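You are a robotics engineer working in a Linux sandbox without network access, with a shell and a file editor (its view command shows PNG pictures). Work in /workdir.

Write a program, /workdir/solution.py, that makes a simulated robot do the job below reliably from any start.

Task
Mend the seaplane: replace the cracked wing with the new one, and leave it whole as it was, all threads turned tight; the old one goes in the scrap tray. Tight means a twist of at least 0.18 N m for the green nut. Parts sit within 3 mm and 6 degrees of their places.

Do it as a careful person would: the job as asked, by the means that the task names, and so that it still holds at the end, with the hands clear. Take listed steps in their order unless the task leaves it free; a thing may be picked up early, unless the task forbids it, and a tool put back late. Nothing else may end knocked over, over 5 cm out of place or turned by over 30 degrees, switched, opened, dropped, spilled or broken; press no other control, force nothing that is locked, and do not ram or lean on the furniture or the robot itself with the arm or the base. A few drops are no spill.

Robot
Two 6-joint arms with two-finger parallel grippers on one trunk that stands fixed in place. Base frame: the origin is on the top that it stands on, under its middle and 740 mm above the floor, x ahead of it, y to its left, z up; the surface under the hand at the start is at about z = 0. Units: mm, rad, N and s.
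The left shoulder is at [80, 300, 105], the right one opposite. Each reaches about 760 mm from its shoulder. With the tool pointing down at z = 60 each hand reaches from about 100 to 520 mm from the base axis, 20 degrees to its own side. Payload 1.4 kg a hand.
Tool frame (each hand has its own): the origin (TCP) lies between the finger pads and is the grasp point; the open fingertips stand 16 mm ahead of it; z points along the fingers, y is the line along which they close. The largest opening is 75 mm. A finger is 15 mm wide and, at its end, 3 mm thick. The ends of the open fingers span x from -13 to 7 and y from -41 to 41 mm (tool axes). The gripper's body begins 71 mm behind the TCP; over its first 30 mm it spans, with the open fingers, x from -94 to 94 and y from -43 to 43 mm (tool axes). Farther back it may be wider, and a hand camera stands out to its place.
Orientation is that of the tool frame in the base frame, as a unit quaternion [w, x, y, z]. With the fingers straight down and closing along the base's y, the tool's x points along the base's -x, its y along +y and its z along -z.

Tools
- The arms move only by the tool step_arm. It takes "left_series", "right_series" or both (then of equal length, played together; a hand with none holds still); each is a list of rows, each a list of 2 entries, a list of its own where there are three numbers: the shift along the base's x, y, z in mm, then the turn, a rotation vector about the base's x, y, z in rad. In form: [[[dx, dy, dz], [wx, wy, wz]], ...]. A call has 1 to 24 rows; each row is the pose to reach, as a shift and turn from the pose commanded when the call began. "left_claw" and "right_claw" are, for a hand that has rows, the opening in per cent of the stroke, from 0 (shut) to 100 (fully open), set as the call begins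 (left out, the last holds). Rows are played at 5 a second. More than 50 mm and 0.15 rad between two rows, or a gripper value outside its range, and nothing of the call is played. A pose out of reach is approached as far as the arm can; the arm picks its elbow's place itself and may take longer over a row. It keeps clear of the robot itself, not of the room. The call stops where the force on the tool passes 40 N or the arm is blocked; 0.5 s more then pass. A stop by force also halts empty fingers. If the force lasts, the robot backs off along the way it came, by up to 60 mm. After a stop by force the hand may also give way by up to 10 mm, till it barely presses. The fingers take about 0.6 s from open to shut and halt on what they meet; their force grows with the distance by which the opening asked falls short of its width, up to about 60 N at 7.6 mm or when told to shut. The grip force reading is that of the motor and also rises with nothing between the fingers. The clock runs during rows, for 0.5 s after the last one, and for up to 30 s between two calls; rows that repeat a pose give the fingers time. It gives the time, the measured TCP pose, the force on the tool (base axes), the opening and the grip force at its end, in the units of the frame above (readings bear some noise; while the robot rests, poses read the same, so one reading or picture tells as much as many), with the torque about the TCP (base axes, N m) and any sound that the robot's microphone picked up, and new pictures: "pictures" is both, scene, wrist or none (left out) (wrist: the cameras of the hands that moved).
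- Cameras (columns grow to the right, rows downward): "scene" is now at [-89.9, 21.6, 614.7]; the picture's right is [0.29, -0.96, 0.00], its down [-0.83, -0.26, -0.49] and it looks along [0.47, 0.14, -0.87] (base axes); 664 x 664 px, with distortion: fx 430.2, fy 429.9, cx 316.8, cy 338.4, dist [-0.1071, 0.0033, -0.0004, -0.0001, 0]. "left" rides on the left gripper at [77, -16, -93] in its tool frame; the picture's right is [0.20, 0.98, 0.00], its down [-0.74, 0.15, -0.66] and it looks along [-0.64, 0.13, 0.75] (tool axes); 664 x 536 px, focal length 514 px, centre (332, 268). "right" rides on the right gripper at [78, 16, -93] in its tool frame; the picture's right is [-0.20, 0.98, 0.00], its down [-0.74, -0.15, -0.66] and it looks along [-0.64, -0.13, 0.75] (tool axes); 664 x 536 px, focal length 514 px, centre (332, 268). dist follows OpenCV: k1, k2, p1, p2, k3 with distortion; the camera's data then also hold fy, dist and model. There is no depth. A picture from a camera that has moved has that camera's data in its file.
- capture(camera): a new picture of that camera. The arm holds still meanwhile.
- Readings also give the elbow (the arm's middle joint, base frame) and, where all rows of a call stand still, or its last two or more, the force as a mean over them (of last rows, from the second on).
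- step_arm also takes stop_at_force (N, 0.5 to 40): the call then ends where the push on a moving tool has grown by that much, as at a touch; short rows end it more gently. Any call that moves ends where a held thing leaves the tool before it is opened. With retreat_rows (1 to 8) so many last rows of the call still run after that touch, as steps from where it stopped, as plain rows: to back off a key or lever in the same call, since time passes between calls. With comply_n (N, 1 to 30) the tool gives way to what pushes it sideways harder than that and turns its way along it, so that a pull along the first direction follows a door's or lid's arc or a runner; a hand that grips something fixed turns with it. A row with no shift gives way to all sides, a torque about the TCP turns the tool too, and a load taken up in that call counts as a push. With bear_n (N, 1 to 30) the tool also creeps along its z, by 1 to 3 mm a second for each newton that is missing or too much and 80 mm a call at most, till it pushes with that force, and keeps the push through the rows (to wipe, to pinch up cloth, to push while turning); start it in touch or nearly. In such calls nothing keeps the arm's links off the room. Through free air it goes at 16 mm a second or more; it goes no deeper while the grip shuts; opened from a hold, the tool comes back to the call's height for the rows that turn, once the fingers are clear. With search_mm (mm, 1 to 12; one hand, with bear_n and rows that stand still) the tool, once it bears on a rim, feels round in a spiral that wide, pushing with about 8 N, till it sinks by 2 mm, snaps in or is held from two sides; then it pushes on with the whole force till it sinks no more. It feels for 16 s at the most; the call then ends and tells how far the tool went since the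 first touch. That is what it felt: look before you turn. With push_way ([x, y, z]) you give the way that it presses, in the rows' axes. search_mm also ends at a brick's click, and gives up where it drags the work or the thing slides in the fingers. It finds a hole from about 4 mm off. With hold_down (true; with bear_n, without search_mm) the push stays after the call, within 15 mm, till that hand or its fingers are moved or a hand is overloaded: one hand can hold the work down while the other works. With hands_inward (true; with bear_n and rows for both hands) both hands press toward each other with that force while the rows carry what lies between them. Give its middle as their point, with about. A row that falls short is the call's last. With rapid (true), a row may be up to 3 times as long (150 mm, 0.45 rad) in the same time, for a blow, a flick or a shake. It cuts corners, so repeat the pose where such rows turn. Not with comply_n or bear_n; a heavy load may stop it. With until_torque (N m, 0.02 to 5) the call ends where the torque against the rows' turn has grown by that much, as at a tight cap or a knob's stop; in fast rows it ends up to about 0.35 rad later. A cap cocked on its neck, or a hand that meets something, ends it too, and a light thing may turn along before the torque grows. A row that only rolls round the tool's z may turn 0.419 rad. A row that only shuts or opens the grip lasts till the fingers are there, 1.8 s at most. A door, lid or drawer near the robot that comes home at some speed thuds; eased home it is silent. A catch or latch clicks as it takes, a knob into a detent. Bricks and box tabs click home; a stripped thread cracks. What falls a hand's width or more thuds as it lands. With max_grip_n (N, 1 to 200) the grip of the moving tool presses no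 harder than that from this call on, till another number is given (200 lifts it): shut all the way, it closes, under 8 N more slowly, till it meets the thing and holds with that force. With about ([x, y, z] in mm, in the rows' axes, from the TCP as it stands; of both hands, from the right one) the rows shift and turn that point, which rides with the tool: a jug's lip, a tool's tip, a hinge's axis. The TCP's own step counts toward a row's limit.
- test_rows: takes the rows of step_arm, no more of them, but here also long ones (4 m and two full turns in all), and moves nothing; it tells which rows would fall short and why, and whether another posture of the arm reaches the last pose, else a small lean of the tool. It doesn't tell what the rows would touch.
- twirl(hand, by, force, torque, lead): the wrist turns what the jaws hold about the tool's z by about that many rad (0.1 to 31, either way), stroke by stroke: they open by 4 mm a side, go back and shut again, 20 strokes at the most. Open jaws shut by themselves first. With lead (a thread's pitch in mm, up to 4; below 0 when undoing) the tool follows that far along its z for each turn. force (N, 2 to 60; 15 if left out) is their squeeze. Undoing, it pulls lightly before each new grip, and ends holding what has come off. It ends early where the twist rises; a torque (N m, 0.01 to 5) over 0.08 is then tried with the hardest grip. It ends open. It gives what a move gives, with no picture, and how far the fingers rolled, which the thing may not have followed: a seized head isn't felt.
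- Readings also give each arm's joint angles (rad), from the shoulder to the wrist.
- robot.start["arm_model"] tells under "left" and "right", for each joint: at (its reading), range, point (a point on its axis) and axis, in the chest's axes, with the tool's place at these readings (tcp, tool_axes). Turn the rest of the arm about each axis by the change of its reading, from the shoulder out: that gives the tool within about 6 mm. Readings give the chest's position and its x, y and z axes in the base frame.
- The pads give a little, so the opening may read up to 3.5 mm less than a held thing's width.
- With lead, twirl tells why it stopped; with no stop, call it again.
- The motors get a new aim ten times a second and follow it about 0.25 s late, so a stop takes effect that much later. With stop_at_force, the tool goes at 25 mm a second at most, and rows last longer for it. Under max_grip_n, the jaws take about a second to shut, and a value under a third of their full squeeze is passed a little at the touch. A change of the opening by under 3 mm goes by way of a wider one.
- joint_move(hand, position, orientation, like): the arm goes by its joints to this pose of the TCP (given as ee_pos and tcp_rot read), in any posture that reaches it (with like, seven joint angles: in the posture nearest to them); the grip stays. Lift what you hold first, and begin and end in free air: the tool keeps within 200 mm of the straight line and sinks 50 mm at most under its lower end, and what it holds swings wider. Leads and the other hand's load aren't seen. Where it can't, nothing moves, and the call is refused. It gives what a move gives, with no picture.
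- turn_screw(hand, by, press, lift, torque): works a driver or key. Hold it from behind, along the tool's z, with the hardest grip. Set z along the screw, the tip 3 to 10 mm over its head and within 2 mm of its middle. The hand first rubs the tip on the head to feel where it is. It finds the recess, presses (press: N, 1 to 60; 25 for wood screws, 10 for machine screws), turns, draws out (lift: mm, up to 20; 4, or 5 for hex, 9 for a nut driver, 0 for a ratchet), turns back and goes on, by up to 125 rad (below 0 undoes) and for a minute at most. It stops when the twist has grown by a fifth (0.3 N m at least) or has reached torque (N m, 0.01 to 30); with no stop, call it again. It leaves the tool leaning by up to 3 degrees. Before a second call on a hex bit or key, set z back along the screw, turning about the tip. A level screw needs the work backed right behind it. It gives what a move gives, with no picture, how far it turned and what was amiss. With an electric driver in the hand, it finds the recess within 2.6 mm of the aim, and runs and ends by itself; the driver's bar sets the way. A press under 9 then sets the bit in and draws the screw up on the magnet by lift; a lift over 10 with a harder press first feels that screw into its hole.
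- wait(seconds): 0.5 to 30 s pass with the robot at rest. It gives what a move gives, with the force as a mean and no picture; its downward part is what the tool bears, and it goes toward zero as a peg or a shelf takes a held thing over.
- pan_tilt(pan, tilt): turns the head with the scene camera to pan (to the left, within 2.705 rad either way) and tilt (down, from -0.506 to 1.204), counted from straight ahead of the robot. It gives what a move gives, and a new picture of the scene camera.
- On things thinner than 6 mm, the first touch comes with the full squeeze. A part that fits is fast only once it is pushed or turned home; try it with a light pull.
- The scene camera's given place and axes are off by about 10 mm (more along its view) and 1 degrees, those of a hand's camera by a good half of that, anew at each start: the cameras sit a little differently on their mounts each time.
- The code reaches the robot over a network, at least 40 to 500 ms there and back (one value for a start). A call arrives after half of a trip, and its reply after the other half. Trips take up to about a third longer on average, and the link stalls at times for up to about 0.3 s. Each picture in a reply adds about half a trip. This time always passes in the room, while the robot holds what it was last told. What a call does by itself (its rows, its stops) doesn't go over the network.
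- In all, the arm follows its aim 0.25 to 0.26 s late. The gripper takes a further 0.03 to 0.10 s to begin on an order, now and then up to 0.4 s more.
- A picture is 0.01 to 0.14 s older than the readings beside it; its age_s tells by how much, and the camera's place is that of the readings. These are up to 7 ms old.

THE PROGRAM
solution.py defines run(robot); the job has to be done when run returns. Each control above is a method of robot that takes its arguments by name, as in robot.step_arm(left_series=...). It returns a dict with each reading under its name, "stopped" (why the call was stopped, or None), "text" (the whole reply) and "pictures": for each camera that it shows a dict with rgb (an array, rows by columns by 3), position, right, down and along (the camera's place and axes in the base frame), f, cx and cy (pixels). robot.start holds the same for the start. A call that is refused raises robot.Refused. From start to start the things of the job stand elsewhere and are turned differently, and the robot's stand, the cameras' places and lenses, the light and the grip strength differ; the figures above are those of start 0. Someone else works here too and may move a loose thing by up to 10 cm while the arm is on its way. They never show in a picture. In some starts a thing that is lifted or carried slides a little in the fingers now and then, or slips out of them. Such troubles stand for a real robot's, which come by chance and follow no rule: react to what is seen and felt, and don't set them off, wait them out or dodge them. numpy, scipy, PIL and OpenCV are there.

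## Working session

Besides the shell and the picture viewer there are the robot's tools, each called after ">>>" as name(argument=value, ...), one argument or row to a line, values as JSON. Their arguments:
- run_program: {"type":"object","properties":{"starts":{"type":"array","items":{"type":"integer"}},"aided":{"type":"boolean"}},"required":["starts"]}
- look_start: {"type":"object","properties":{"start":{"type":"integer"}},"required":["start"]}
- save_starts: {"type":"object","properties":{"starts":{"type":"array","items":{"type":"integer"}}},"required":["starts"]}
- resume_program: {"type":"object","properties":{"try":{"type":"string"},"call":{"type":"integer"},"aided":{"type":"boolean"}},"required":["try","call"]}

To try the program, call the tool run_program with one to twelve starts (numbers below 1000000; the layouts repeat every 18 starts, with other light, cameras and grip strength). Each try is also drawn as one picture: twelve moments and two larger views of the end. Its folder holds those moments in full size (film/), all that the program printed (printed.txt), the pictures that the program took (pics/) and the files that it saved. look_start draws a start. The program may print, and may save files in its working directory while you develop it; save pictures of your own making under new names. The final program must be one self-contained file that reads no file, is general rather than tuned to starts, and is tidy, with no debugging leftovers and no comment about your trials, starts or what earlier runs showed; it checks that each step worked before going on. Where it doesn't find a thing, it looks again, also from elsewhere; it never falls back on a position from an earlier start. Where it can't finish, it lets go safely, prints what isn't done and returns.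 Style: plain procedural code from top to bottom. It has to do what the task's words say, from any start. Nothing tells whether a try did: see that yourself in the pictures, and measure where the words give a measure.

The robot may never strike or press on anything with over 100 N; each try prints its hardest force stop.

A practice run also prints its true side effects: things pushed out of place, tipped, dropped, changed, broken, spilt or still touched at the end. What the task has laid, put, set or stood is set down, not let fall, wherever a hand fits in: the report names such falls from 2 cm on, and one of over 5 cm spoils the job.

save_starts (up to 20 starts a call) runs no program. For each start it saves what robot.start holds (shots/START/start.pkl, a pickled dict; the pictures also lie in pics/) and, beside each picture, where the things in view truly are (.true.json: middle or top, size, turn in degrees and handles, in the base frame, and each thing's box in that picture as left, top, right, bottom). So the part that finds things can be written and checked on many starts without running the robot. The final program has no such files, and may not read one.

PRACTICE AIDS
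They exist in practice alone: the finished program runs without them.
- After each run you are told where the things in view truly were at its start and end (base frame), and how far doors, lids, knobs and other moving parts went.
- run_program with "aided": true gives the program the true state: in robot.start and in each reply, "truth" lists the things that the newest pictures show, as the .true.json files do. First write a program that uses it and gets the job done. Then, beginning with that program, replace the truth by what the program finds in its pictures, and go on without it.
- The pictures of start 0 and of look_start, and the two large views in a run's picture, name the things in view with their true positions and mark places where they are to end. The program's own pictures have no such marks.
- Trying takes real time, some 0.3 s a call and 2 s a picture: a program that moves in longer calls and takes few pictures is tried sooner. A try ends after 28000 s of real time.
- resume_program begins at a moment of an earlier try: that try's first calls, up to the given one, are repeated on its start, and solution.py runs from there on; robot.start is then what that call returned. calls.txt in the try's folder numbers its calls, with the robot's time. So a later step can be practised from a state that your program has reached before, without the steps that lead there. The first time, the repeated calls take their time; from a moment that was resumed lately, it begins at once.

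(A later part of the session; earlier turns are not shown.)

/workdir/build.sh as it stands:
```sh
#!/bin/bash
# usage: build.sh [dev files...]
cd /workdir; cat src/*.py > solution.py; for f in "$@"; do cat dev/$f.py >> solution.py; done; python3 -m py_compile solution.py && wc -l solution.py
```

>>> run_program(
  starts=[202,220,119,141,142,144],
  aided=true,
)

```text
start 202: the program ran to its end; ended at 1464 s after 698 calls; force stops 0; side effects: none; picture: runs/034_start202/film.png
truly, at the start (base frame, mm): seaplane body middle [233.0, -64.0, 70.0], turned -126.0 degrees; new wing middle [189.0, 152.0, 19.0], turned 7.0 degrees; cabin block middle [206.0, -45.0, 100.0], turned -126.0 degrees; yellow wing middle [206.0, -45.0, 123.0], turned -126.0 degrees; green nut middle [226.0, -18.0, 136.0], turned -126.0 degrees; green nut middle [187.0, -71.0, 136.0], turned -126.0 degrees; cracked wing middle [206.0, -45.0, 77.0], turned -126.0 degrees; scrap top [305.0, -320.0, 4.0], turned -90.0 degrees; scrap tray middle [305.0, -320.0, 14.0], turned -90.0 degrees; wing rest middle [189.0, 152.0, 7.0], turned -83.0 degrees; seaplane leaflet middle [606.0, -68.0, 133.0], turned -89.0 degrees
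truly, at the end (base frame, mm): seaplane body middle [226.0, -70.0, 70.0], turned -134.0 degrees; new wing middle [202.0, -47.0, 77.0], turned 46.0 degrees; cabin block middle [202.0, -46.0, 100.0], turned -134.0 degrees; yellow wing middle [202.0, -46.0, 123.0], turned -133.0 degrees; green nut middle [225.0, -23.0, 136.0], turned -5.0 degrees; green nut middle [179.0, -70.0, 136.0], turned 28.0 degrees; cracked wing middle [311.0, -319.0, 9.0], turned 179.0 degrees; scrap top [305.0, -320.0, 4.0], turned -90.0 degrees; scrap tray middle [305.0, -320.0, 14.0], turned -90.0 degrees; wing rest middle [189.0, 152.0, 7.0], turned -83.0 degrees

start 220: the program ran to its end; ended at 1345 s after 684 calls; force stops 0; side effects: none; picture: runs/034_start220/film.png
truly, at the start (base frame, mm): seaplane body middle [233.0, -64.0, 70.0], turned -126.0 degrees; new wing middle [189.0, 152.0, 19.0], turned 7.0 degrees; cabin block middle [206.0, -45.0, 100.0], turned -126.0 degrees; yellow wing middle [206.0, -45.0, 123.0], turned -126.0 degrees; green nut middle [226.0, -18.0, 136.0], turned -126.0 degrees; green nut middle [187.0, -71.0, 136.0], turned -126.0 degrees; cracked wing middle [206.0, -45.0, 77.0], turned -126.0 degrees; scrap top [305.0, -320.0, 4.0], turned -90.0 degrees; scrap tray middle [305.0, -320.0, 14.0], turned -90.0 degrees; wing rest middle [189.0, 152.0, 7.0], turned -83.0 degrees; seaplane leaflet middle [606.0, -68.0, 133.0], turned -89.0 degrees
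truly, at the end (base frame, mm): seaplane body middle [224.0, -69.0, 70.0], turned -134.0 degrees; new wing middle [201.0, -45.0, 77.0], turned -135.0 degrees; cabin block middle [201.0, -45.0, 100.0], turned -135.0 degrees; yellow wing middle [200.0, -45.0, 123.0], turned -133.0 degrees; green nut middle [223.0, -22.0, 136.0], turned -6.0 degrees; green nut middle [177.0, -69.0, 136.0], turned -33.0 degrees; cracked wing middle [314.0, -322.0, 9.0], turned 179.0 degrees; scrap top [305.0, -323.0, 4.0], turned -90.0 degrees; scrap tray middle [305.0, -323.0, 14.0], turned -90.0 degrees; wing rest middle [189.0, 152.0, 7.0], turned -83.0 degrees

start 119: the program ran to its end; ended at 1271 s after 644 calls; force stops 0; side effects: none; picture: runs/034_start119/film.png
truly, at the start (base frame, mm): seaplane body middle [197.0, 64.0, 70.0], turned -93.0 degrees; new wing middle [376.0, 278.0, 19.0], turned -7.0 degrees; cabin block middle [164.0, 66.0, 100.0], turned -93.0 degrees; yellow wing middle [164.0, 66.0, 123.0], turned -93.0 degrees; green nut middle [166.0, 99.0, 136.0], turned -93.0 degrees; green nut middle [162.0, 33.0, 136.0], turned -93.0 degrees; cracked wing middle [164.0, 66.0, 77.0], turned -93.0 degrees; scrap top [355.0, -170.0, 4.0], turned -90.0 degrees; wing rest middle [376.0, 278.0, 7.0], turned -97.0 degrees; scrap tray middle [355.0, -170.0, 14.0], turned -90.0 degrees; seaplane leaflet middle [637.0, 100.0, 133.0], turned -92.0 degrees
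truly, at the end (base frame, mm): seaplane body middle [195.0, 57.0, 70.0], turned -105.0 degrees; new wing middle [163.0, 66.0, 77.0], turned -105.0 degrees; cabin block middle [162.0, 66.0, 100.0], turned -106.0 degrees; yellow wing middle [162.0, 66.0, 123.0], turned -106.0 degrees; green nut middle [172.0, 98.0, 136.0], turned 40.0 degrees; green nut middle [154.0, 34.0, 136.0], turned 54.0 degrees; cracked wing middle [355.0, -174.0, 9.0], turned -179.0 degrees; scrap top [355.0, -170.0, 4.0], turned -90.0 degrees; wing rest middle [376.0, 278.0, 7.0], turned -97.0 degrees; scrap tray middle [355.0, -170.0, 14.0], turned -90.0 degrees

start 141: the program ran to its end; ended at 1614 s after 741 calls; force stops 0; side effects: none; picture: runs/034_start141/film.png
truly, at the start (base frame, mm): seaplane body middle [384.0, -106.0, 70.0], turned -101.0 degrees; new wing middle [221.0, 155.0, 19.0], turned 0.0 degrees; cabin block middle [352.0, -100.0, 100.0], turned -101.0 degrees; yellow wing middle [352.0, -100.0, 123.0], turned -101.0 degrees; green nut middle [358.0, -67.0, 136.0], turned -101.0 degrees; green nut middle [346.0, -132.0, 136.0], turned -101.0 degrees; cracked wing middle [352.0, -100.0, 77.0], turned -101.0 degrees; scrap top [355.0, -270.0, 4.0], turned -90.0 degrees; scrap tray middle [355.0, -270.0, 14.0], turned -90.0 degrees; wing rest middle [221.0, 155.0, 7.0], turned -90.0 degrees; seaplane leaflet middle [646.0, -41.0, 133.0], turned -94.0 degrees
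truly, at the end (base frame, mm): seaplane body middle [379.0, -120.0, 70.0], turned -116.0 degrees; new wing middle [349.0, -105.0, 77.0], turned 63.0 degrees; cabin block middle [349.0, -105.0, 100.0], turned -117.0 degrees; yellow wing middle [348.0, -106.0, 123.0], turned -116.0 degrees; green nut middle [364.0, -76.0, 136.0], turned -66.0 degrees; green nut middle [335.0, -135.0, 136.0], turned 61.0 degrees; cracked wing middle [365.0, -268.0, 9.0], turned 179.0 degrees; scrap top [355.0, -270.0, 4.0], turned -90.0 degrees; scrap tray middle [355.0, -270.0, 14.0], turned -90.0 degrees; wing rest middle [221.0, 155.0, 7.0], turned -90.0 degrees

start 142: the program ran to its end; ended at 1475 s after 703 calls; force stops 0; side effects: none; picture: runs/034_start142/film.png
truly, at the start (base frame, mm): seaplane body middle [339.0, 93.0, 70.0], turned -129.0 degrees; new wing middle [285.0, 331.0, 19.0], turned -20.0 degrees; cabin block middle [313.0, 114.0, 100.0], turned -129.0 degrees; yellow wing middle [313.0, 114.0, 123.0], turned -129.0 degrees; green nut middle [333.0, 140.0, 136.0], turned -129.0 degrees; green nut middle [292.0, 88.0, 136.0], turned -129.0 degrees; cracked wing middle [313.0, 114.0, 77.0], turned -129.0 degrees; scrap top [305.0, -120.0, 4.0], turned -90.0 degrees; wing rest middle [285.0, 331.0, 7.0], turned -110.0 degrees; scrap tray middle [305.0, -120.0, 14.0], turned -90.0 degrees; seaplane leaflet middle [602.0, 63.0, 133.0], turned -89.0 degrees
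truly, at the end (base frame, mm): seaplane body middle [339.0, 90.0, 70.0], turned -136.0 degrees; new wing middle [316.0, 114.0, 77.0], turned 43.0 degrees; cabin block middle [316.0, 114.0, 100.0], turned -137.0 degrees; yellow wing middle [316.0, 115.0, 123.0], turned -135.0 degrees; green nut middle [340.0, 137.0, 136.0], turned 2.0 degrees; green nut middle [292.0, 91.0, 136.0], turned 19.0 degrees; cracked wing middle [313.0, -121.0, 9.0], turned -180.0 degrees; scrap top [305.0, -120.0, 4.0], turned -90.0 degrees; wing rest middle [285.0, 331.0, 7.0], turned -110.0 degrees; scrap tray middle [305.0, -120.0, 14.0], turned -90.0 degrees

start 144: the program ran to its end; ended at 1292 s after 644 calls; force stops 0; side effects: none; picture: runs/034_start144/film.png
truly, at the start (base frame, mm): seaplane body middle [259.0, 82.0, 70.0], turned -70.0 degrees; new wing middle [385.0, 329.0, 19.0], turned 33.0 degrees; cabin block middle [228.0, 71.0, 100.0], turned -70.0 degrees; yellow wing middle [228.0, 71.0, 123.0], turned -70.0 degrees; green nut middle [217.0, 102.0, 136.0], turned -70.0 degrees; green nut middle [239.0, 40.0, 136.0], turned -70.0 degrees; cracked wing middle [228.0, 71.0, 77.0], turned -70.0 degrees; scrap top [355.0, -120.0, 4.0], turned -90.0 degrees; wing rest middle [385.0, 329.0, 7.0], turned -57.0 degrees; scrap tray middle [355.0, -120.0, 14.0], turned -90.0 degrees; seaplane leaflet middle [645.0, 175.0, 133.0], turned -87.0 degrees
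truly, at the end (base frame, mm): seaplane body middle [261.0, 77.0, 70.0], turned -73.0 degrees; new wing middle [229.0, 68.0, 77.0], turned -74.0 degrees; cabin block middle [228.0, 68.0, 100.0], turned -74.0 degrees; yellow wing middle [229.0, 68.0, 123.0], turned -72.0 degrees; green nut middle [219.0, 100.0, 136.0], turned -136.0 degrees; green nut middle [238.0, 36.0, 136.0], turned 34.0 degrees; cracked wing middle [361.0, -116.0, 9.0], turned 179.0 degrees; scrap top [355.0, -120.0, 4.0], turned -90.0 degrees; wing rest middle [385.0, 329.0, 7.0], turned -57.0 degrees; scrap tray middle [355.0, -120.0, 14.0], turned -90.0 degrees
```

```bash
cd /workdir && ./build.sh && python3 dev/unused.py; wc -l solution.py; grep -n -i -E "truth|hook|debug|trial|start [0-9]|open\(|pickle|import " solution.py | head -40
```

```text
2250 solution.py
unused []
undefined set()
triple blanks 0 section heads ['\n\n\n', '\n\n\n', '\n\n\n', '\n\n\n', '\n\n\n', '\n\n\n', '\n\n\n', '\n\n\n', '\n\n\n']
2250 solution.py
10:from collections import deque
11:from contextlib import suppress
12:from itertools import product
13:from types import SimpleNamespace
15:import cv2
16:import numpy as np
17:from numpy.linalg import inv
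18:from scipy.optimize import least_squares
19:from scipy.spatial import ConvexHull
20:from scipy.spatial.transform import Rotation
```

```bash
cd /workdir && sed -n 1,480p solution.py
```

```text
"""Mend the seaplane: take it apart, swap the cracked wing for the new one, build it up again.

The things are found by fitting models of them to the edges in the pictures. A few looks at the plane
first show where the hands and their cameras truly are. Every grip, lift and placing is checked by
the jaws' opening, by how far the arm got, or by a new picture; a lost part is searched for.

All lengths are in mm. A pose is a 4 x 4 matrix. The plane's frame lies on the table under the
middle of the wings: x along the wings, y toward the tail, z up.
"""
from collections import deque
from contextlib import suppress
from itertools import product
from types import SimpleNamespace

import cv2
import numpy as np
from numpy.linalg import inv
from scipy.optimize import least_squares
from scipy.spatial import ConvexHull
from scipy.spatial.transform import Rotation

HANDS = ('left', 'right')
SIDE = {'left': 1.0, 'right': -1.0}
DEG = np.pi / 180

job = SimpleNamespace()


class Stuck(Exception):
    """A step that could not be done."""


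class Lost(Exception):
    """A part is not where it was thought to be."""

    def __str__(self):
        return f'the {self.args[0]} was lost'


# ---------------------------------------------------------------- poses

def rx(a):
    return np.array([[1, 0, 0], [0, np.cos(a), -np.sin(a)], [0, np.sin(a), np.cos(a)]])


def ry(a):
    return np.array([[np.cos(a), 0, np.sin(a)], [0, 1, 0], [-np.sin(a), 0, np.cos(a)]])


def rz(a):
    return np.array([[np.cos(a), -np.sin(a), 0], [np.sin(a), np.cos(a), 0], [0, 0, 1]])


def frame(R=np.eye(3), p=(0, 0, 0)):
    T = np.eye(4)
    T[:3, :3], T[:3, 3] = R, p
    return T


def at(x=0.0, y=0.0, z=0.0, yaw=0.0):
    return frame(rz(yaw), (x, y, z))


def up(T, height):
    return at(z=height) @ T


def apply(T, points):
    return np.asarray(points, float) @ T[:3, :3].T + T[:3, 3]


def turn(vector):
    return cv2.Rodrigues(np.array(vector, float))[0]


def turn_of(R):
    return Rotation.from_matrix(R).as_rotvec()


def twist(v):
    return frame(turn(v[3:]), v[:3])


def untwist(T):
    return np.r_[T[:3, 3], turn_of(T[:3, :3])]


def blend(A, B, t):
    """The pose at the fraction t of the straight way from A to B."""
    R = turn(t * turn_of(B[:3, :3] @ A[:3, :3].T)) @ A[:3, :3]
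    return frame(R, A[:3, 3] + t * (B[:3, 3] - A[:3, 3]))


def gap(A, B):
    """Distance and angle between two poses."""
    v = untwist(inv(A) @ B)
    return np.linalg.norm(v[:3]), np.linalg.norm(v[3:])


def yaw_of(T):
    return np.arctan2(T[1, 0], T[0, 0])


def tilt_of(T):
    return np.arccos(min(1.0, abs(T[2, 2])))


def level(T, z):
    return at(T[0, 3], T[1, 3], z, yaw_of(T))


def wrap(angle, period=2 * np.pi):
    return (angle + period / 2) % period - period / 2


def unit(v):
    return v / np.maximum(np.linalg.norm(v, axis=-1, keepdims=True), 1e-9)


def ramp(x, zero, one):
    return np.clip((x - zero) / (one - zero), 0, 1)


# ---------------------------------------------------------------- shapes of the things

RED, YELLOW, GREEN, BLUE, WOOD, WHITE, DARK, GREY, FACE, OTHER = range(10)
STUD_X, STUD_TOP = 33.0, 140.0
SEATED, FREE = 136.0, 148.0  # heights of a nut's middle, turned home and at the top of its stud


def ring(radius, corners, x=0.0, y=0.0, start=0.0):
    a = start + np.arange(corners) * 2 * np.pi / corners
    return np.c_[x + radius * np.cos(a), y + radius * np.sin(a)]


def rounded(length, width, radius, y=0.0):
    return np.array([[sx * (length / 2 - radius) + radius * np.cos(a),
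                      y + sy * (width / 2 - radius) + radius * np.sin(a)]
                     for k, (sx, sy) in enumerate([(1, 1), (-1, 1), (-1, -1), (1, -1)])
                     for a in (k + np.linspace(0, 1, 5)) * np.pi / 2])


def rectangle(x0, x1, y0, y1):
    return np.array([[x0, y0], [x1, y0], [x1, y1], [x0, y1]], float)


def prism(outline, z0, z1):
    return [[x, y, z] for z in (z0, z1) for x, y in outline]


def slab(profile, x0, x1):
    return [[x, y, z] for x in (x0, x1) for y, z in profile]


def edge_rows(a, b, step, first, second, outward):
    count = max(1, round(np.linalg.norm(b - a) / step))
    return [np.r_[a + (b - a) * (k + 0.5) / count, unit(b - a), first, second, outward] for k in range(count)]


def solid(corners, paint, bevel=0.0, step=4.0):
    """A convex piece, grown by its bevel, with points along its edges."""
    corners = np.array(corners, float)
    hull = ConvexHull(corners)
    normals, rows = hull.equations[:, :3], []
    for a, (triangle, neighbours) in enumerate(zip(hull.simplices, hull.neighbors)):
        for k, b in enumerate(neighbours):
            if b > a and normals[a] @ normals[b] < 0.9999:
                rows += edge_rows(*corners[np.delete(triangle, k)], step,
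                                  normals[a], normals[b], normals[a] + normals[b])
    rows = np.array(rows)
    if bevel > 1:
        normals = np.vstack([normals, unit(rows[:, 12:15])])
    normals = np.unique(normals.round(4), axis=0)
    planes = np.c_[normals, -(corners @ normals.T).max(0) - bevel]
    return dict(rows=rows, planes=planes, paint=paint, bevel=bevel)


def mark(points, paint, normal, outward=None):
    """A line on a face where its paint ends; without `outward`, a closed loop round a spot."""
    points, normal, rows = np.array(points, float), np.array(normal, float), []
    for k in range(len(points) if outward is None else len(points) - 1):
        a, b = points[k], points[(k + 1) % len(points)]
        rows += edge_rows(a, b, 4.0, normal, -normal,
                          unit(points.mean(0) - (a + b) / 2) if outward is None else outward)
    return dict(rows=np.array(rows), planes=None, paint=paint, bevel=0.0)


def model(pieces, tops=(), boxes=()):
    """Pieces serve the edge fit, tops (paint, height, outline) the search, boxes the planning."""
    r = np.vstack([np.c_[p['rows'], np.tile([p['paint'], p['bevel'], p['planes'] is None], (len(p['rows']), 1))]
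                   for p in pieces])
    return dict(solids=[p for p in pieces if p['planes'] is not None], tops=tops, boxes=np.array(boxes, float),
                points=r[:, 0:3], tangent=r[:, 3:6], first=r[:, 6:9], second=r[:, 9:12], outward=r[:, 12:15],
                paint=r[:, 15].astype(int), bevel=r[:, 16], flat=r[:, 17] > 0)


def hole_marks(z):
    return [mark(prism(ring(5.2, 12, x), z, z)[:12], FACE, (0, 0, 1)) for x in (-STUD_X, STUD_X)]


def wing_model(length, paint):
    pieces = [solid(prism(rounded(length - 1.4, 46.45, 19.2), -4.3, 4.3), paint, 0.7)] + hole_marks(5)
    for side in (-1, 1):
        for x, way in ((length / 2 - 40.5, 1), (length / 2 - 31.4, -1)):
            pieces.append(mark([[side * x, -22, 5], [side * x, 22, 5]], paint, (0, 0, 1), (side * way, 0, 0)))
    return model(pieces, [(paint, 4, rounded(length, 48, 20))], [(-length / 2, length / 2, -24, 24, -5, 5)])


def cabin_model():
    pieces = [solid(prism(rectangle(-45.1, 45.1, -18.85, 18.85), -15.85, 15.85), BLUE, 2.15, 3.0)] + hole_marks(18)
    pieces += [mark([[x, 21.25 * side, z] for x, z in ring(8.5, 12, middle)], BLUE, (0, side, 0))
               for middle in (-26, 0, 26) for side in (-1, 1)]
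    return model(pieces, [(BLUE, 10, rectangle(-47, 47, -21, 21))], [(-47, 47, -21, 21, -18, 18)])


def nut_model():
    pieces = [solid(prism(ring(14.85, 6, start=30 * DEG), -7.45, 7.45), GREEN, 0.4, 2.5)]
    return model(pieces, [(GREEN, 3, ring(15, 12))], [(-14, 14, -14, 14, -8, 8)])


def body_model():
    pieces = [solid(prism(rounded(102, 30.3, 8.3, 134), 73.3, 77.3), RED, 0.7),
              solid(slab([[-61.6, 37], [-61.6, 69], [145, 69], [145, 58.5], [39.5, 37]], -16.65, 16.65), WOOD, 3.2, 6),
              solid(slab([[117.2, 79], [134.2, 114], [145, 115.6], [150.4, 111.3], [149, 79]], -1.9, 1.9), YELLOW, 1.0),
              solid([[x, y, z] for y in (-72, -65) for x, z in ring(14.8, 12, 0, 53.2)], RED, 1.0),
              solid(prism(rectangle(-48, 48, -22, 22), 64, 72), WOOD)]
    tops = [(RED, 77, rounded(104, 32, 9, 134)), (WOOD, 70, rectangle(-20, 20, -65, 118))]
    for side in (-1, 1):
        pieces.append(solid(slab([[-67.85, 16.9], [94.25, 16.9], [73.9, 1.9], [-49.8, 1.9], [-67.85, 16.2]],
                                 side * 45.15, side * 67.05), BLUE, 1.9, 5.0))
        pieces.append(solid(prism(ring(3.6, 12, side * STUD_X), 70, STUD_TOP - 1.6), WHITE, 1.5, 3.0))
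        tops.append((BLUE, 17, rectangle(side * 43, side * 69, -70, 96)))
    boxes = [(-69, 69, -70, 96, 0, 19), (-50, 50, -34, 70, 0, 50), (-20, 20, -65, 150, 30, 72),
             (-50, 50, -24, 24, 60, 72), (-52, 52, 118, 150, 70, 78), (-3, 3, 116, 152, 78, 118),
             (-40, 40, -86, -65, 30, 76), (-37, -29, -4, 4, 72, STUD_TOP), (29, 37, -4, 4, 72, STUD_TOP)]
    return model(pieces, tops, boxes)


def finger_model(side):
    """One finger in the tool frame, its pad at y = 0."""
    cuts = [[[5.9, 0, 16], [5.89, 2.76, 16], [-4.76, 0, 15.9], [-3.76, 1.5, 15.9]],
            [[5.9, 0, -11], [5.89, 7.57, -11], [-14.9, 0, 5.54], [-13.9, 1.5, 5.54]],
            [[5.9, 2.35, -50], [5.89, 23.85, -50], [-65.5, 3.27, -50], [-64.5, 4.77, -50]]]
    cuts = np.array(cuts) * [1, side, 1]
    finger = model([solid(np.vstack(cuts[k:k + 2]), DARK, step=2.0) for k in (0, 1)])
    finger['first'][finger['points'][:, 2] < -44] = 0
    return finger


BODY, CABIN, NUT = body_model(), cabin_model(), nut_model()
RED_WING, YELLOW_WING = wing_model(270, RED), wing_model(240, YELLOW)
FINGERS = {side: finger_model(side) for side in (-1, 1)}
TRAY = dict(tops=[(GREY, 19, rounded(320, 110, 10))],
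            boxes=np.array([(-165, 165, -60, -52, 0, 28), (-165, 165, 52, 60, 0, 28), (-160, 160, -55, 55, 0, 4),
                            (-165, -157, -60, 60, 0, 28), (157, 165, -60, 60, 0, 28)], float))
LEAFLET = dict(tops=[(OTHER, 0, rectangle(0, 30, -210, 210))],
               boxes=np.array([(0.25 * z, 200, -210, 210, z, z + 30) for z in range(0, 265, 30)], float))
REST = dict(boxes=np.array([(-91, -79, -32, 32, 0, 14), (79, 91, -32, 32, 0, 14), (-79, 79, -6, 6, 0, 4)], float))
POLE = dict(boxes=np.array([(-55, 55, -55, 55, 0, 40), (-35, 35, -35, 35, 0, 700),
                            (20, 100, 200, 400, 0, 10), (20, 100, -400, -200, 0, 10),
                            (15, 110, 250, 350, 0, 150), (15, 110, -350, -250, 0, 150)], float))
FOLDED_ARM = dict(boxes=np.array([(-60, 55, -55, 55, 150, 420)], float))
SHAPES = {'body': BODY, 'cracked wing': RED_WING, 'new wing': RED_WING, 'cabin': CABIN, 'yellow wing': YELLOW_WING,
          'first nut': NUT, 'second nut': NUT, 'tray': TRAY, 'leaflet': LEAFLET, 'rest': REST, 'robot': POLE,
          'left arm': FOLDED_ARM, 'right arm': FOLDED_ARM}

NUTS = ('first nut', 'second nut')
THICKNESS = {'cracked wing': 48, 'new wing': 48, 'yellow wing': 48, 'cabin': 42, 'first nut': 27, 'second nut': 27}

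# Each part's place in the plane's frame.
PLACES = {'body': at(), 'cracked wing': at(z=77), 'new wing': at(z=77), 'cabin': at(z=100), 'yellow wing': at(z=123),
          'first nut': at(-STUD_X, 0, 136), 'second nut': at(STUD_X, 0, 136)}


# ---------------------------------------------------------------- pictures

def make_view(picture):
    """A picture with its lens and, for each paint, how much each pixel looks like it."""
    rgb = np.asarray(picture['rgb'], np.float32) / 255
    hue, sat, val = cv2.split(cv2.cvtColor(cv2.GaussianBlur(rgb, (0, 0), 0.6), cv2.COLOR_RGB2HSV))
    hue = (hue + 60) % 360 - 60
    lit = ramp(val, 0.07, 0.14)
    greenish = ramp(hue - 11 * ramp(val, 0.4, 0.75), 51, 56)
    paint = {RED: ramp(hue, -25, -14) * ramp(hue, 22, 17) * ramp(sat + 0.12 * ramp(hue, 10, 4), 0.45, 0.58) * lit,
             YELLOW: ramp(hue + 8 * ramp(sat, 0.6, 0.72), 36, 41) * (1 - greenish) * ramp(sat, 0.38, 0.48)
             * ramp(val, 0.2, 0.3),
             GREEN: greenish * ramp(hue, 160, 140)
             * ramp(val + 0.09 * ramp(sat, 0.4, 0.55) * ramp(hue, 70, 85), 0.07, 0.14)
             * ramp(sat + 0.19 * ramp(hue, 80, 100) * ramp(val, 0.6, 0.45), 0.28, 0.36),
             BLUE: ramp(hue, 208, 215) * ramp(hue, 262, 245) * ramp(sat, 0.29, 0.38) * lit,
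             WOOD: ramp(hue, 16, 21) * ramp(hue, 44, 40) * ramp(sat, 0.28, 0.35) * ramp(sat, 0.8, 0.7)
             * ramp(val, 0.18, 0.26),
             WHITE: ramp(sat, 0.45, 0.3) * ramp(val, 0.2, 0.35),
             DARK: ramp(val, 0.42, 0.30) * ramp(sat * val, 0.16, 0.10)}
    glaring = ramp(hue, 74, 84) * ramp(hue, 140, 125) * ramp(sat, 0.13, 0.19) * ramp(val, 0.45, 0.6)
    if (glaring > paint[GREEN] + 0.3).mean() < 0.03:  # more of it is the green table, not a nut's top
        paint[GREEN] = np.maximum(paint[GREEN], glaring)
    u, _, vt = np.linalg.svd(np.array([picture['right'], picture['down'], picture['along']], float).T)
    return dict(rgb=rgb, paint=paint, pose=frame(u @ vt, picture['position']), fingers=[],
                focal=np.array([picture['f'], picture.get('fy', picture['f'])]),
                centre=np.array([picture['cx'], picture['cy']]) - 0.5,
                lens=np.array(picture.get('dist', np.zeros(5)), float))


def project(view, points):
    """Pixels of points that are given in the camera's frame."""
    xy = points[..., :2] / np.maximum(points[..., 2:], 5)
    k1, k2, p1, p2, k3 = view['lens']
    if k1:
        x, y = xy[..., 0], xy[..., 1]
        r = np.minimum(x * x + y * y, 2.5)
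        g = 1 + r * (k1 + r * (k2 + r * k3))
        xy = np.stack([x * g + 2 * p1 * x * y + p2 * (r + 2 * x * x),
                       y * g + p1 * (r + 2 * y * y) + 2 * p2 * x * y], -1)
    return xy * view['focal'] + view['centre']


def paint_table(view):
    """Add to a picture of the whole table the paints OTHER (all but bare table) and GREY (the tray's)."""
    rgb = cv2.GaussianBlur(view['rgb'], (0, 0), 1.2)
    total = rgb.sum(2) + 0.05
    tint = np.dstack([(rgb[..., 2] - rgb[..., 0]) / total, (3 * rgb[..., 1] - rgb.sum(2)) / total, total])
    x, y = np.meshgrid(np.arange(120, 460, 10), np.arange(-400, 400, 10))
    pixels = project(view, apply(inv(view['pose']), np.c_[x.ravel(), y.ravel(), 0 * x.ravel()])).astype(int)
    pixels = pixels[((pixels >= 0) & (pixels < rgb.shape[1::-1])).all(1)]
    samples = tint[pixels[:, 1], pixels[:, 0]]
    blue, green, light = np.median(samples[samples[:, 0] > np.percentile(samples[:, 0], 30)], axis=0)
    view['paint'][OTHER] = 1 - (ramp(tint[..., 0] - blue, -0.055, -0.04) * ramp(tint[..., 0] - blue, 0.10, 0.07)
                                * ramp(np.abs(tint[..., 1] - green), 0.06, 0.04) * ramp(total / light, 0.35, 0.5))
    view['paint'][GREY] = (np.maximum(view['paint'][OTHER], ramp(total / light, 0.7, 0.6))
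                           * ramp(total / light, 0.9, 0.7) * ramp(np.ptp(rgb, axis=2), 0.16, 0.10))


def cast(things, rays):
    """Depth and paint of the first solid on each ray; things are (model, pose in the camera's frame)."""
    depth, paint = np.full(len(rays), np.inf), np.full(len(rays), -1)
    for shape, T in things:
        ways, eye = rays @ T[:3, :3], inv(T)[:3, 3]
        for piece in shape['solids']:
            slope = ways @ piece['planes'][:, :3].T
            slope[np.abs(slope) < 1e-9] = 1e-9
            t = -(piece['planes'][:, :3] @ eye + piece['planes'][:, 3]) / slope
            enter, leave = np.where(slope < 0, t, 0).max(1), np.where(slope > 0, t, np.inf).min(1)
            hit = (enter < leave) & (enter < depth)
            depth[hit], paint[hit] = enter[hit], piece['paint']
    return depth, paint


def outline(view, shape, T, things):
    """The edge points of a shape at T that should show: in its frame, as pixels, their normals, paints."""
    sight = unit(shape['points'] - inv(T)[:3, 3])
    a, b = (shape['first'] * sight).sum(1), (shape['second'] * sight).sum(1)
    k = np.nonzero(np.where(shape['flat'], a < -0.2, a * b < 0))[0]
    out = unit(np.cross(sight[k], shape['tangent'][k]))
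    out *= np.sign((out * shape['outward'][k]).sum(1))[:, None]
    points = shape['points'][k] + out * shape['bevel'][k, None]
    seen, out = apply(T, points), out @ T[:3, :3].T
    pixels = project(view, seen)
    ok = ((seen[:, 2] > 20) & (pixels > 4).all(1) & (pixels < np.array(view['rgb'].shape[1::-1]) - 5).all(1)
          & (np.abs(seen[:, :2]).max(1) < 1.1 * seen[:, 2]))
    k, points, seen, out, pixels = k[ok], points[ok], seen[ok], out[ok], pixels[ok]
    run = unit(project(view, seen + 0.5 * shape['tangent'][k] @ T[:3, :3].T) - pixels)
    normals = np.c_[run[:, 1], -run[:, 0]]
    normals *= np.sign((normals * (project(view, seen + 0.5 * out) - pixels)).sum(1))[:, None]
    aside = out * (2.2 * seen[:, 2:] / view['focal'][0])
    depth, paint = cast(things, unit(np.vstack([seen - aside, seen + aside])))
    depth, paint = depth.reshape(2, -1) - np.linalg.norm(seen, axis=1), paint.reshape(2, -1)
    own, slack = shape['paint'][k], 3 + 4 * np.linalg.norm(aside, axis=1)
    ok = np.where(shape['flat'][k], (np.abs(depth) < slack).all(0),
                  (paint[0] == own) & (paint[1] != own) & (depth[0] > -12 - slack) & (depth[1] > -slack))
    ok &= (own != WHITE) | np.isin(paint[1], (RED, YELLOW, BLUE))
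    return points[ok], pixels[ok], normals[ok], own[ok]


def profiles(image, pixels, normals, steps):
    q = (pixels[:, None] + normals[:, None] * steps[..., None]).astype(np.float32)
    return cv2.remap(image, q[..., 0], q[..., 1], cv2.INTER_LINEAR, borderMode=cv2.BORDER_REPLICATE)


def find_edges(view, pixels, normals, paints, reach):
    """Where along each normal the paint ends, to a fraction of a pixel, and whether it clearly does."""
    steps = np.arange(-reach - 3.0, reach + 4)[None]
    inside = np.zeros((len(pixels), steps.size))
    for paint in np.unique(paints):
        k = paints == paint
        if paint in view['paint']:
            inside[k] = profiles(view['paint'][paint], pixels[k], normals[k], steps)
        else:
            bright = profiles(view['rgb'], pixels[k], normals[k], steps).max(2)
            bright = ramp(bright / np.maximum(np.percentile(bright, 80, axis=1)[:, None], 0.05), 0.6, 0.9)
            inside[k] = bright if paint == FACE else 1 - bright
    n = 2 * reach + 1
    score = sum(inside[:, i:n + i] - inside[:, i + 4:n + i + 4] for i in range(3)) / 3
    best = (score - 0.25 * np.abs(steps[:, 3:-3]) / reach).argmax(1)
    offset = best - float(reach)
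    for _ in range(2):
        colour = profiles(view['rgb'], pixels, normals, offset[:, None] + np.arange(-3, 3.1, 0.5))
        beyond = colour[:, -3:].mean(1)
        step = colour[:, :3].mean(1) - beyond
        share = ((colour[:, 2:-2] - beyond[:, None]) * step[:, None]).sum(2)
        offset += 0.5 * np.clip(share / np.maximum((step * step).sum(1), 1e-4)[:, None], 0, 1).sum(1) - 2.25
    ok = ((score[np.arange(len(best)), best] > 0.5) & (np.abs(offset - best + reach) < 2.2)
          & (np.linalg.norm(step, axis=1) > np.clip(0.18 * np.linalg.norm(beyond, axis=1), 0.04, 0.08)))
    return pixels + normals * offset[:, None], ok


def fit(view, group, guess, spread, others=(), reach=12, play=None):
    """Fit a group of (model, place in the group) to the picture's edges.

    `spread` is how far (mm and rad, in the group's axes) it may lie from the guess, `play` the same
    for each member about its place. `others` are (model, pose) that may hide it. Gives the pose, the
    members' places, the number of edge points that agree, and their share of those that should show.
    """
    camera = inv(view['pose'])
    poses = priors = np.array([camera @ guess] + [X for _, X in group])
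    fixed = [(shape, camera @ X) for shape, X in others] + view['fingers']
    stiff = np.diag(np.maximum(np.vstack([spread, play or np.zeros((len(group), 6))]).ravel(), 1e-5) ** -2)
    reaches = [int(reach)]
    while reaches[-1] > 3:
        reaches.append(max(3, int(reaches[-1] * 0.65)))
    for width in [reaches[0]] + reaches + [3]:
        members = [(shape, poses[0] @ X) for (shape, _), X in zip(group, poses[1:])]
        found = [outline(view, shape, T, members + fixed) for shape, T in members]
        own, pixels, normals, paints = (np.concatenate(column) for column in zip(*found))
        member, expected = np.repeat(np.arange(1, len(poses)), [len(f[0]) for f in found]), len(own)
        if expected < 8:
            return SimpleNamespace(pose=guess, places=priors[1:], count=0, share=0.0, hidden=True)
        pixels, ok = find_edges(view, pixels, normals, paints, width)
        own, member, pixels, normals = own[ok], member[ok], pixels[ok], normals[ok]
        scale = max(0.7, width / 4)
        for _ in range(4):
            points = np.einsum('nij,nj->ni', poses[member, :3, :3], own) + poses[member, :3, 3]
            seen = apply(poses[0], points)
            here = project(view, seen)
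            miss = ((here - pixels) * normals).sum(1)
            slope = np.stack([((project(view, seen + 0.01 * axis) - here) * normals).sum(1) * 100
                              for axis in poses[0, :3, :3].T], 1)
            own_slope = np.einsum('nij,ni->nj', poses[member, :3, :3], slope)
            J = np.zeros((len(own), len(poses), 6))
            J[:, 0] = np.c_[slope, np.cross(points, slope)]
            J[np.arange(len(own)), member] = np.c_[own_slope, np.cross(own, own_slope)]
            J = J.reshape(len(own), len(stiff))
            weight = 1 / (1 + (miss / scale) ** 2) / (2.2 * scale) ** 2
            strayed = np.ravel([untwist(X) for X in inv(priors) @ poses])
            steps = -np.linalg.solve(J.T @ (J * weight[:, None]) + stiff, J.T @ (weight * miss) + stiff @ strayed)
            poses = poses @ np.array([twist(step) for step in steps.reshape(-1, 6)])
    count = int((np.abs(miss) < 1.3).sum())
    return SimpleNamespace(pose=view['pose'] @ poses[0], places=poses[1:], count=count, share=count / expected,
                           hidden=False)


CELL = 2.5
AREA = (-20.0, 760.0, -620.0, 620.0)


def from_above(view, image, z, outside=0.0):
    """An image laid onto the level z, in cells of the table's area (rows along y, columns along x)."""
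    x, y = np.meshgrid(np.arange(AREA[0], AREA[1], CELL), np.arange(AREA[2], AREA[3], CELL))
    seen = apply(inv(view['pose']), np.stack([x, y, np.full(x.shape, z)], -1))
    pixels = project(view, seen).astype(np.float32)
    pixels[(seen[..., 2] < 20) | (np.abs(seen[..., :2]).max(-1) > 1.2 * seen[..., 2])] = -10
    return cv2.remap(image.astype(np.float32), pixels[..., 0], pixels[..., 1], cv2.INTER_LINEAR,
                     borderValue=outside)


def stencil(outline, yaw, eye):
    """An outline as a filter: +1 in all on its inside, less on a band round it.

    Points that have a height are first cast onto the level from the eye.
    """
    polygon = outline[:, :2] @ rz(yaw)[:2, :2].T
    if outline.shape[1] == 3:
        polygon = eye[:2] + (polygon - eye[:2]) * np.clip(eye[2] / np.maximum(eye[2] - outline[:, 2:], 1), 0.5, 2)
        polygon = polygon[ConvexHull(polygon).vertices]
    size = int(np.abs(polygon).max() / CELL) + 6
    inside = np.zeros((2 * size + 1, 2 * size + 1), np.uint8)
    cv2.fillPoly(inside, [np.round((polygon / CELL + size) * 16).astype(np.int32)], 1, shift=4)
    band = cv2.dilate(inside, np.ones((9, 9), np.uint8)) - cv2.dilate(inside, np.ones((5, 5), np.uint8))
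    return (inside / inside.sum() - 0.7 * band / band.sum()).astype(np.float32)
```

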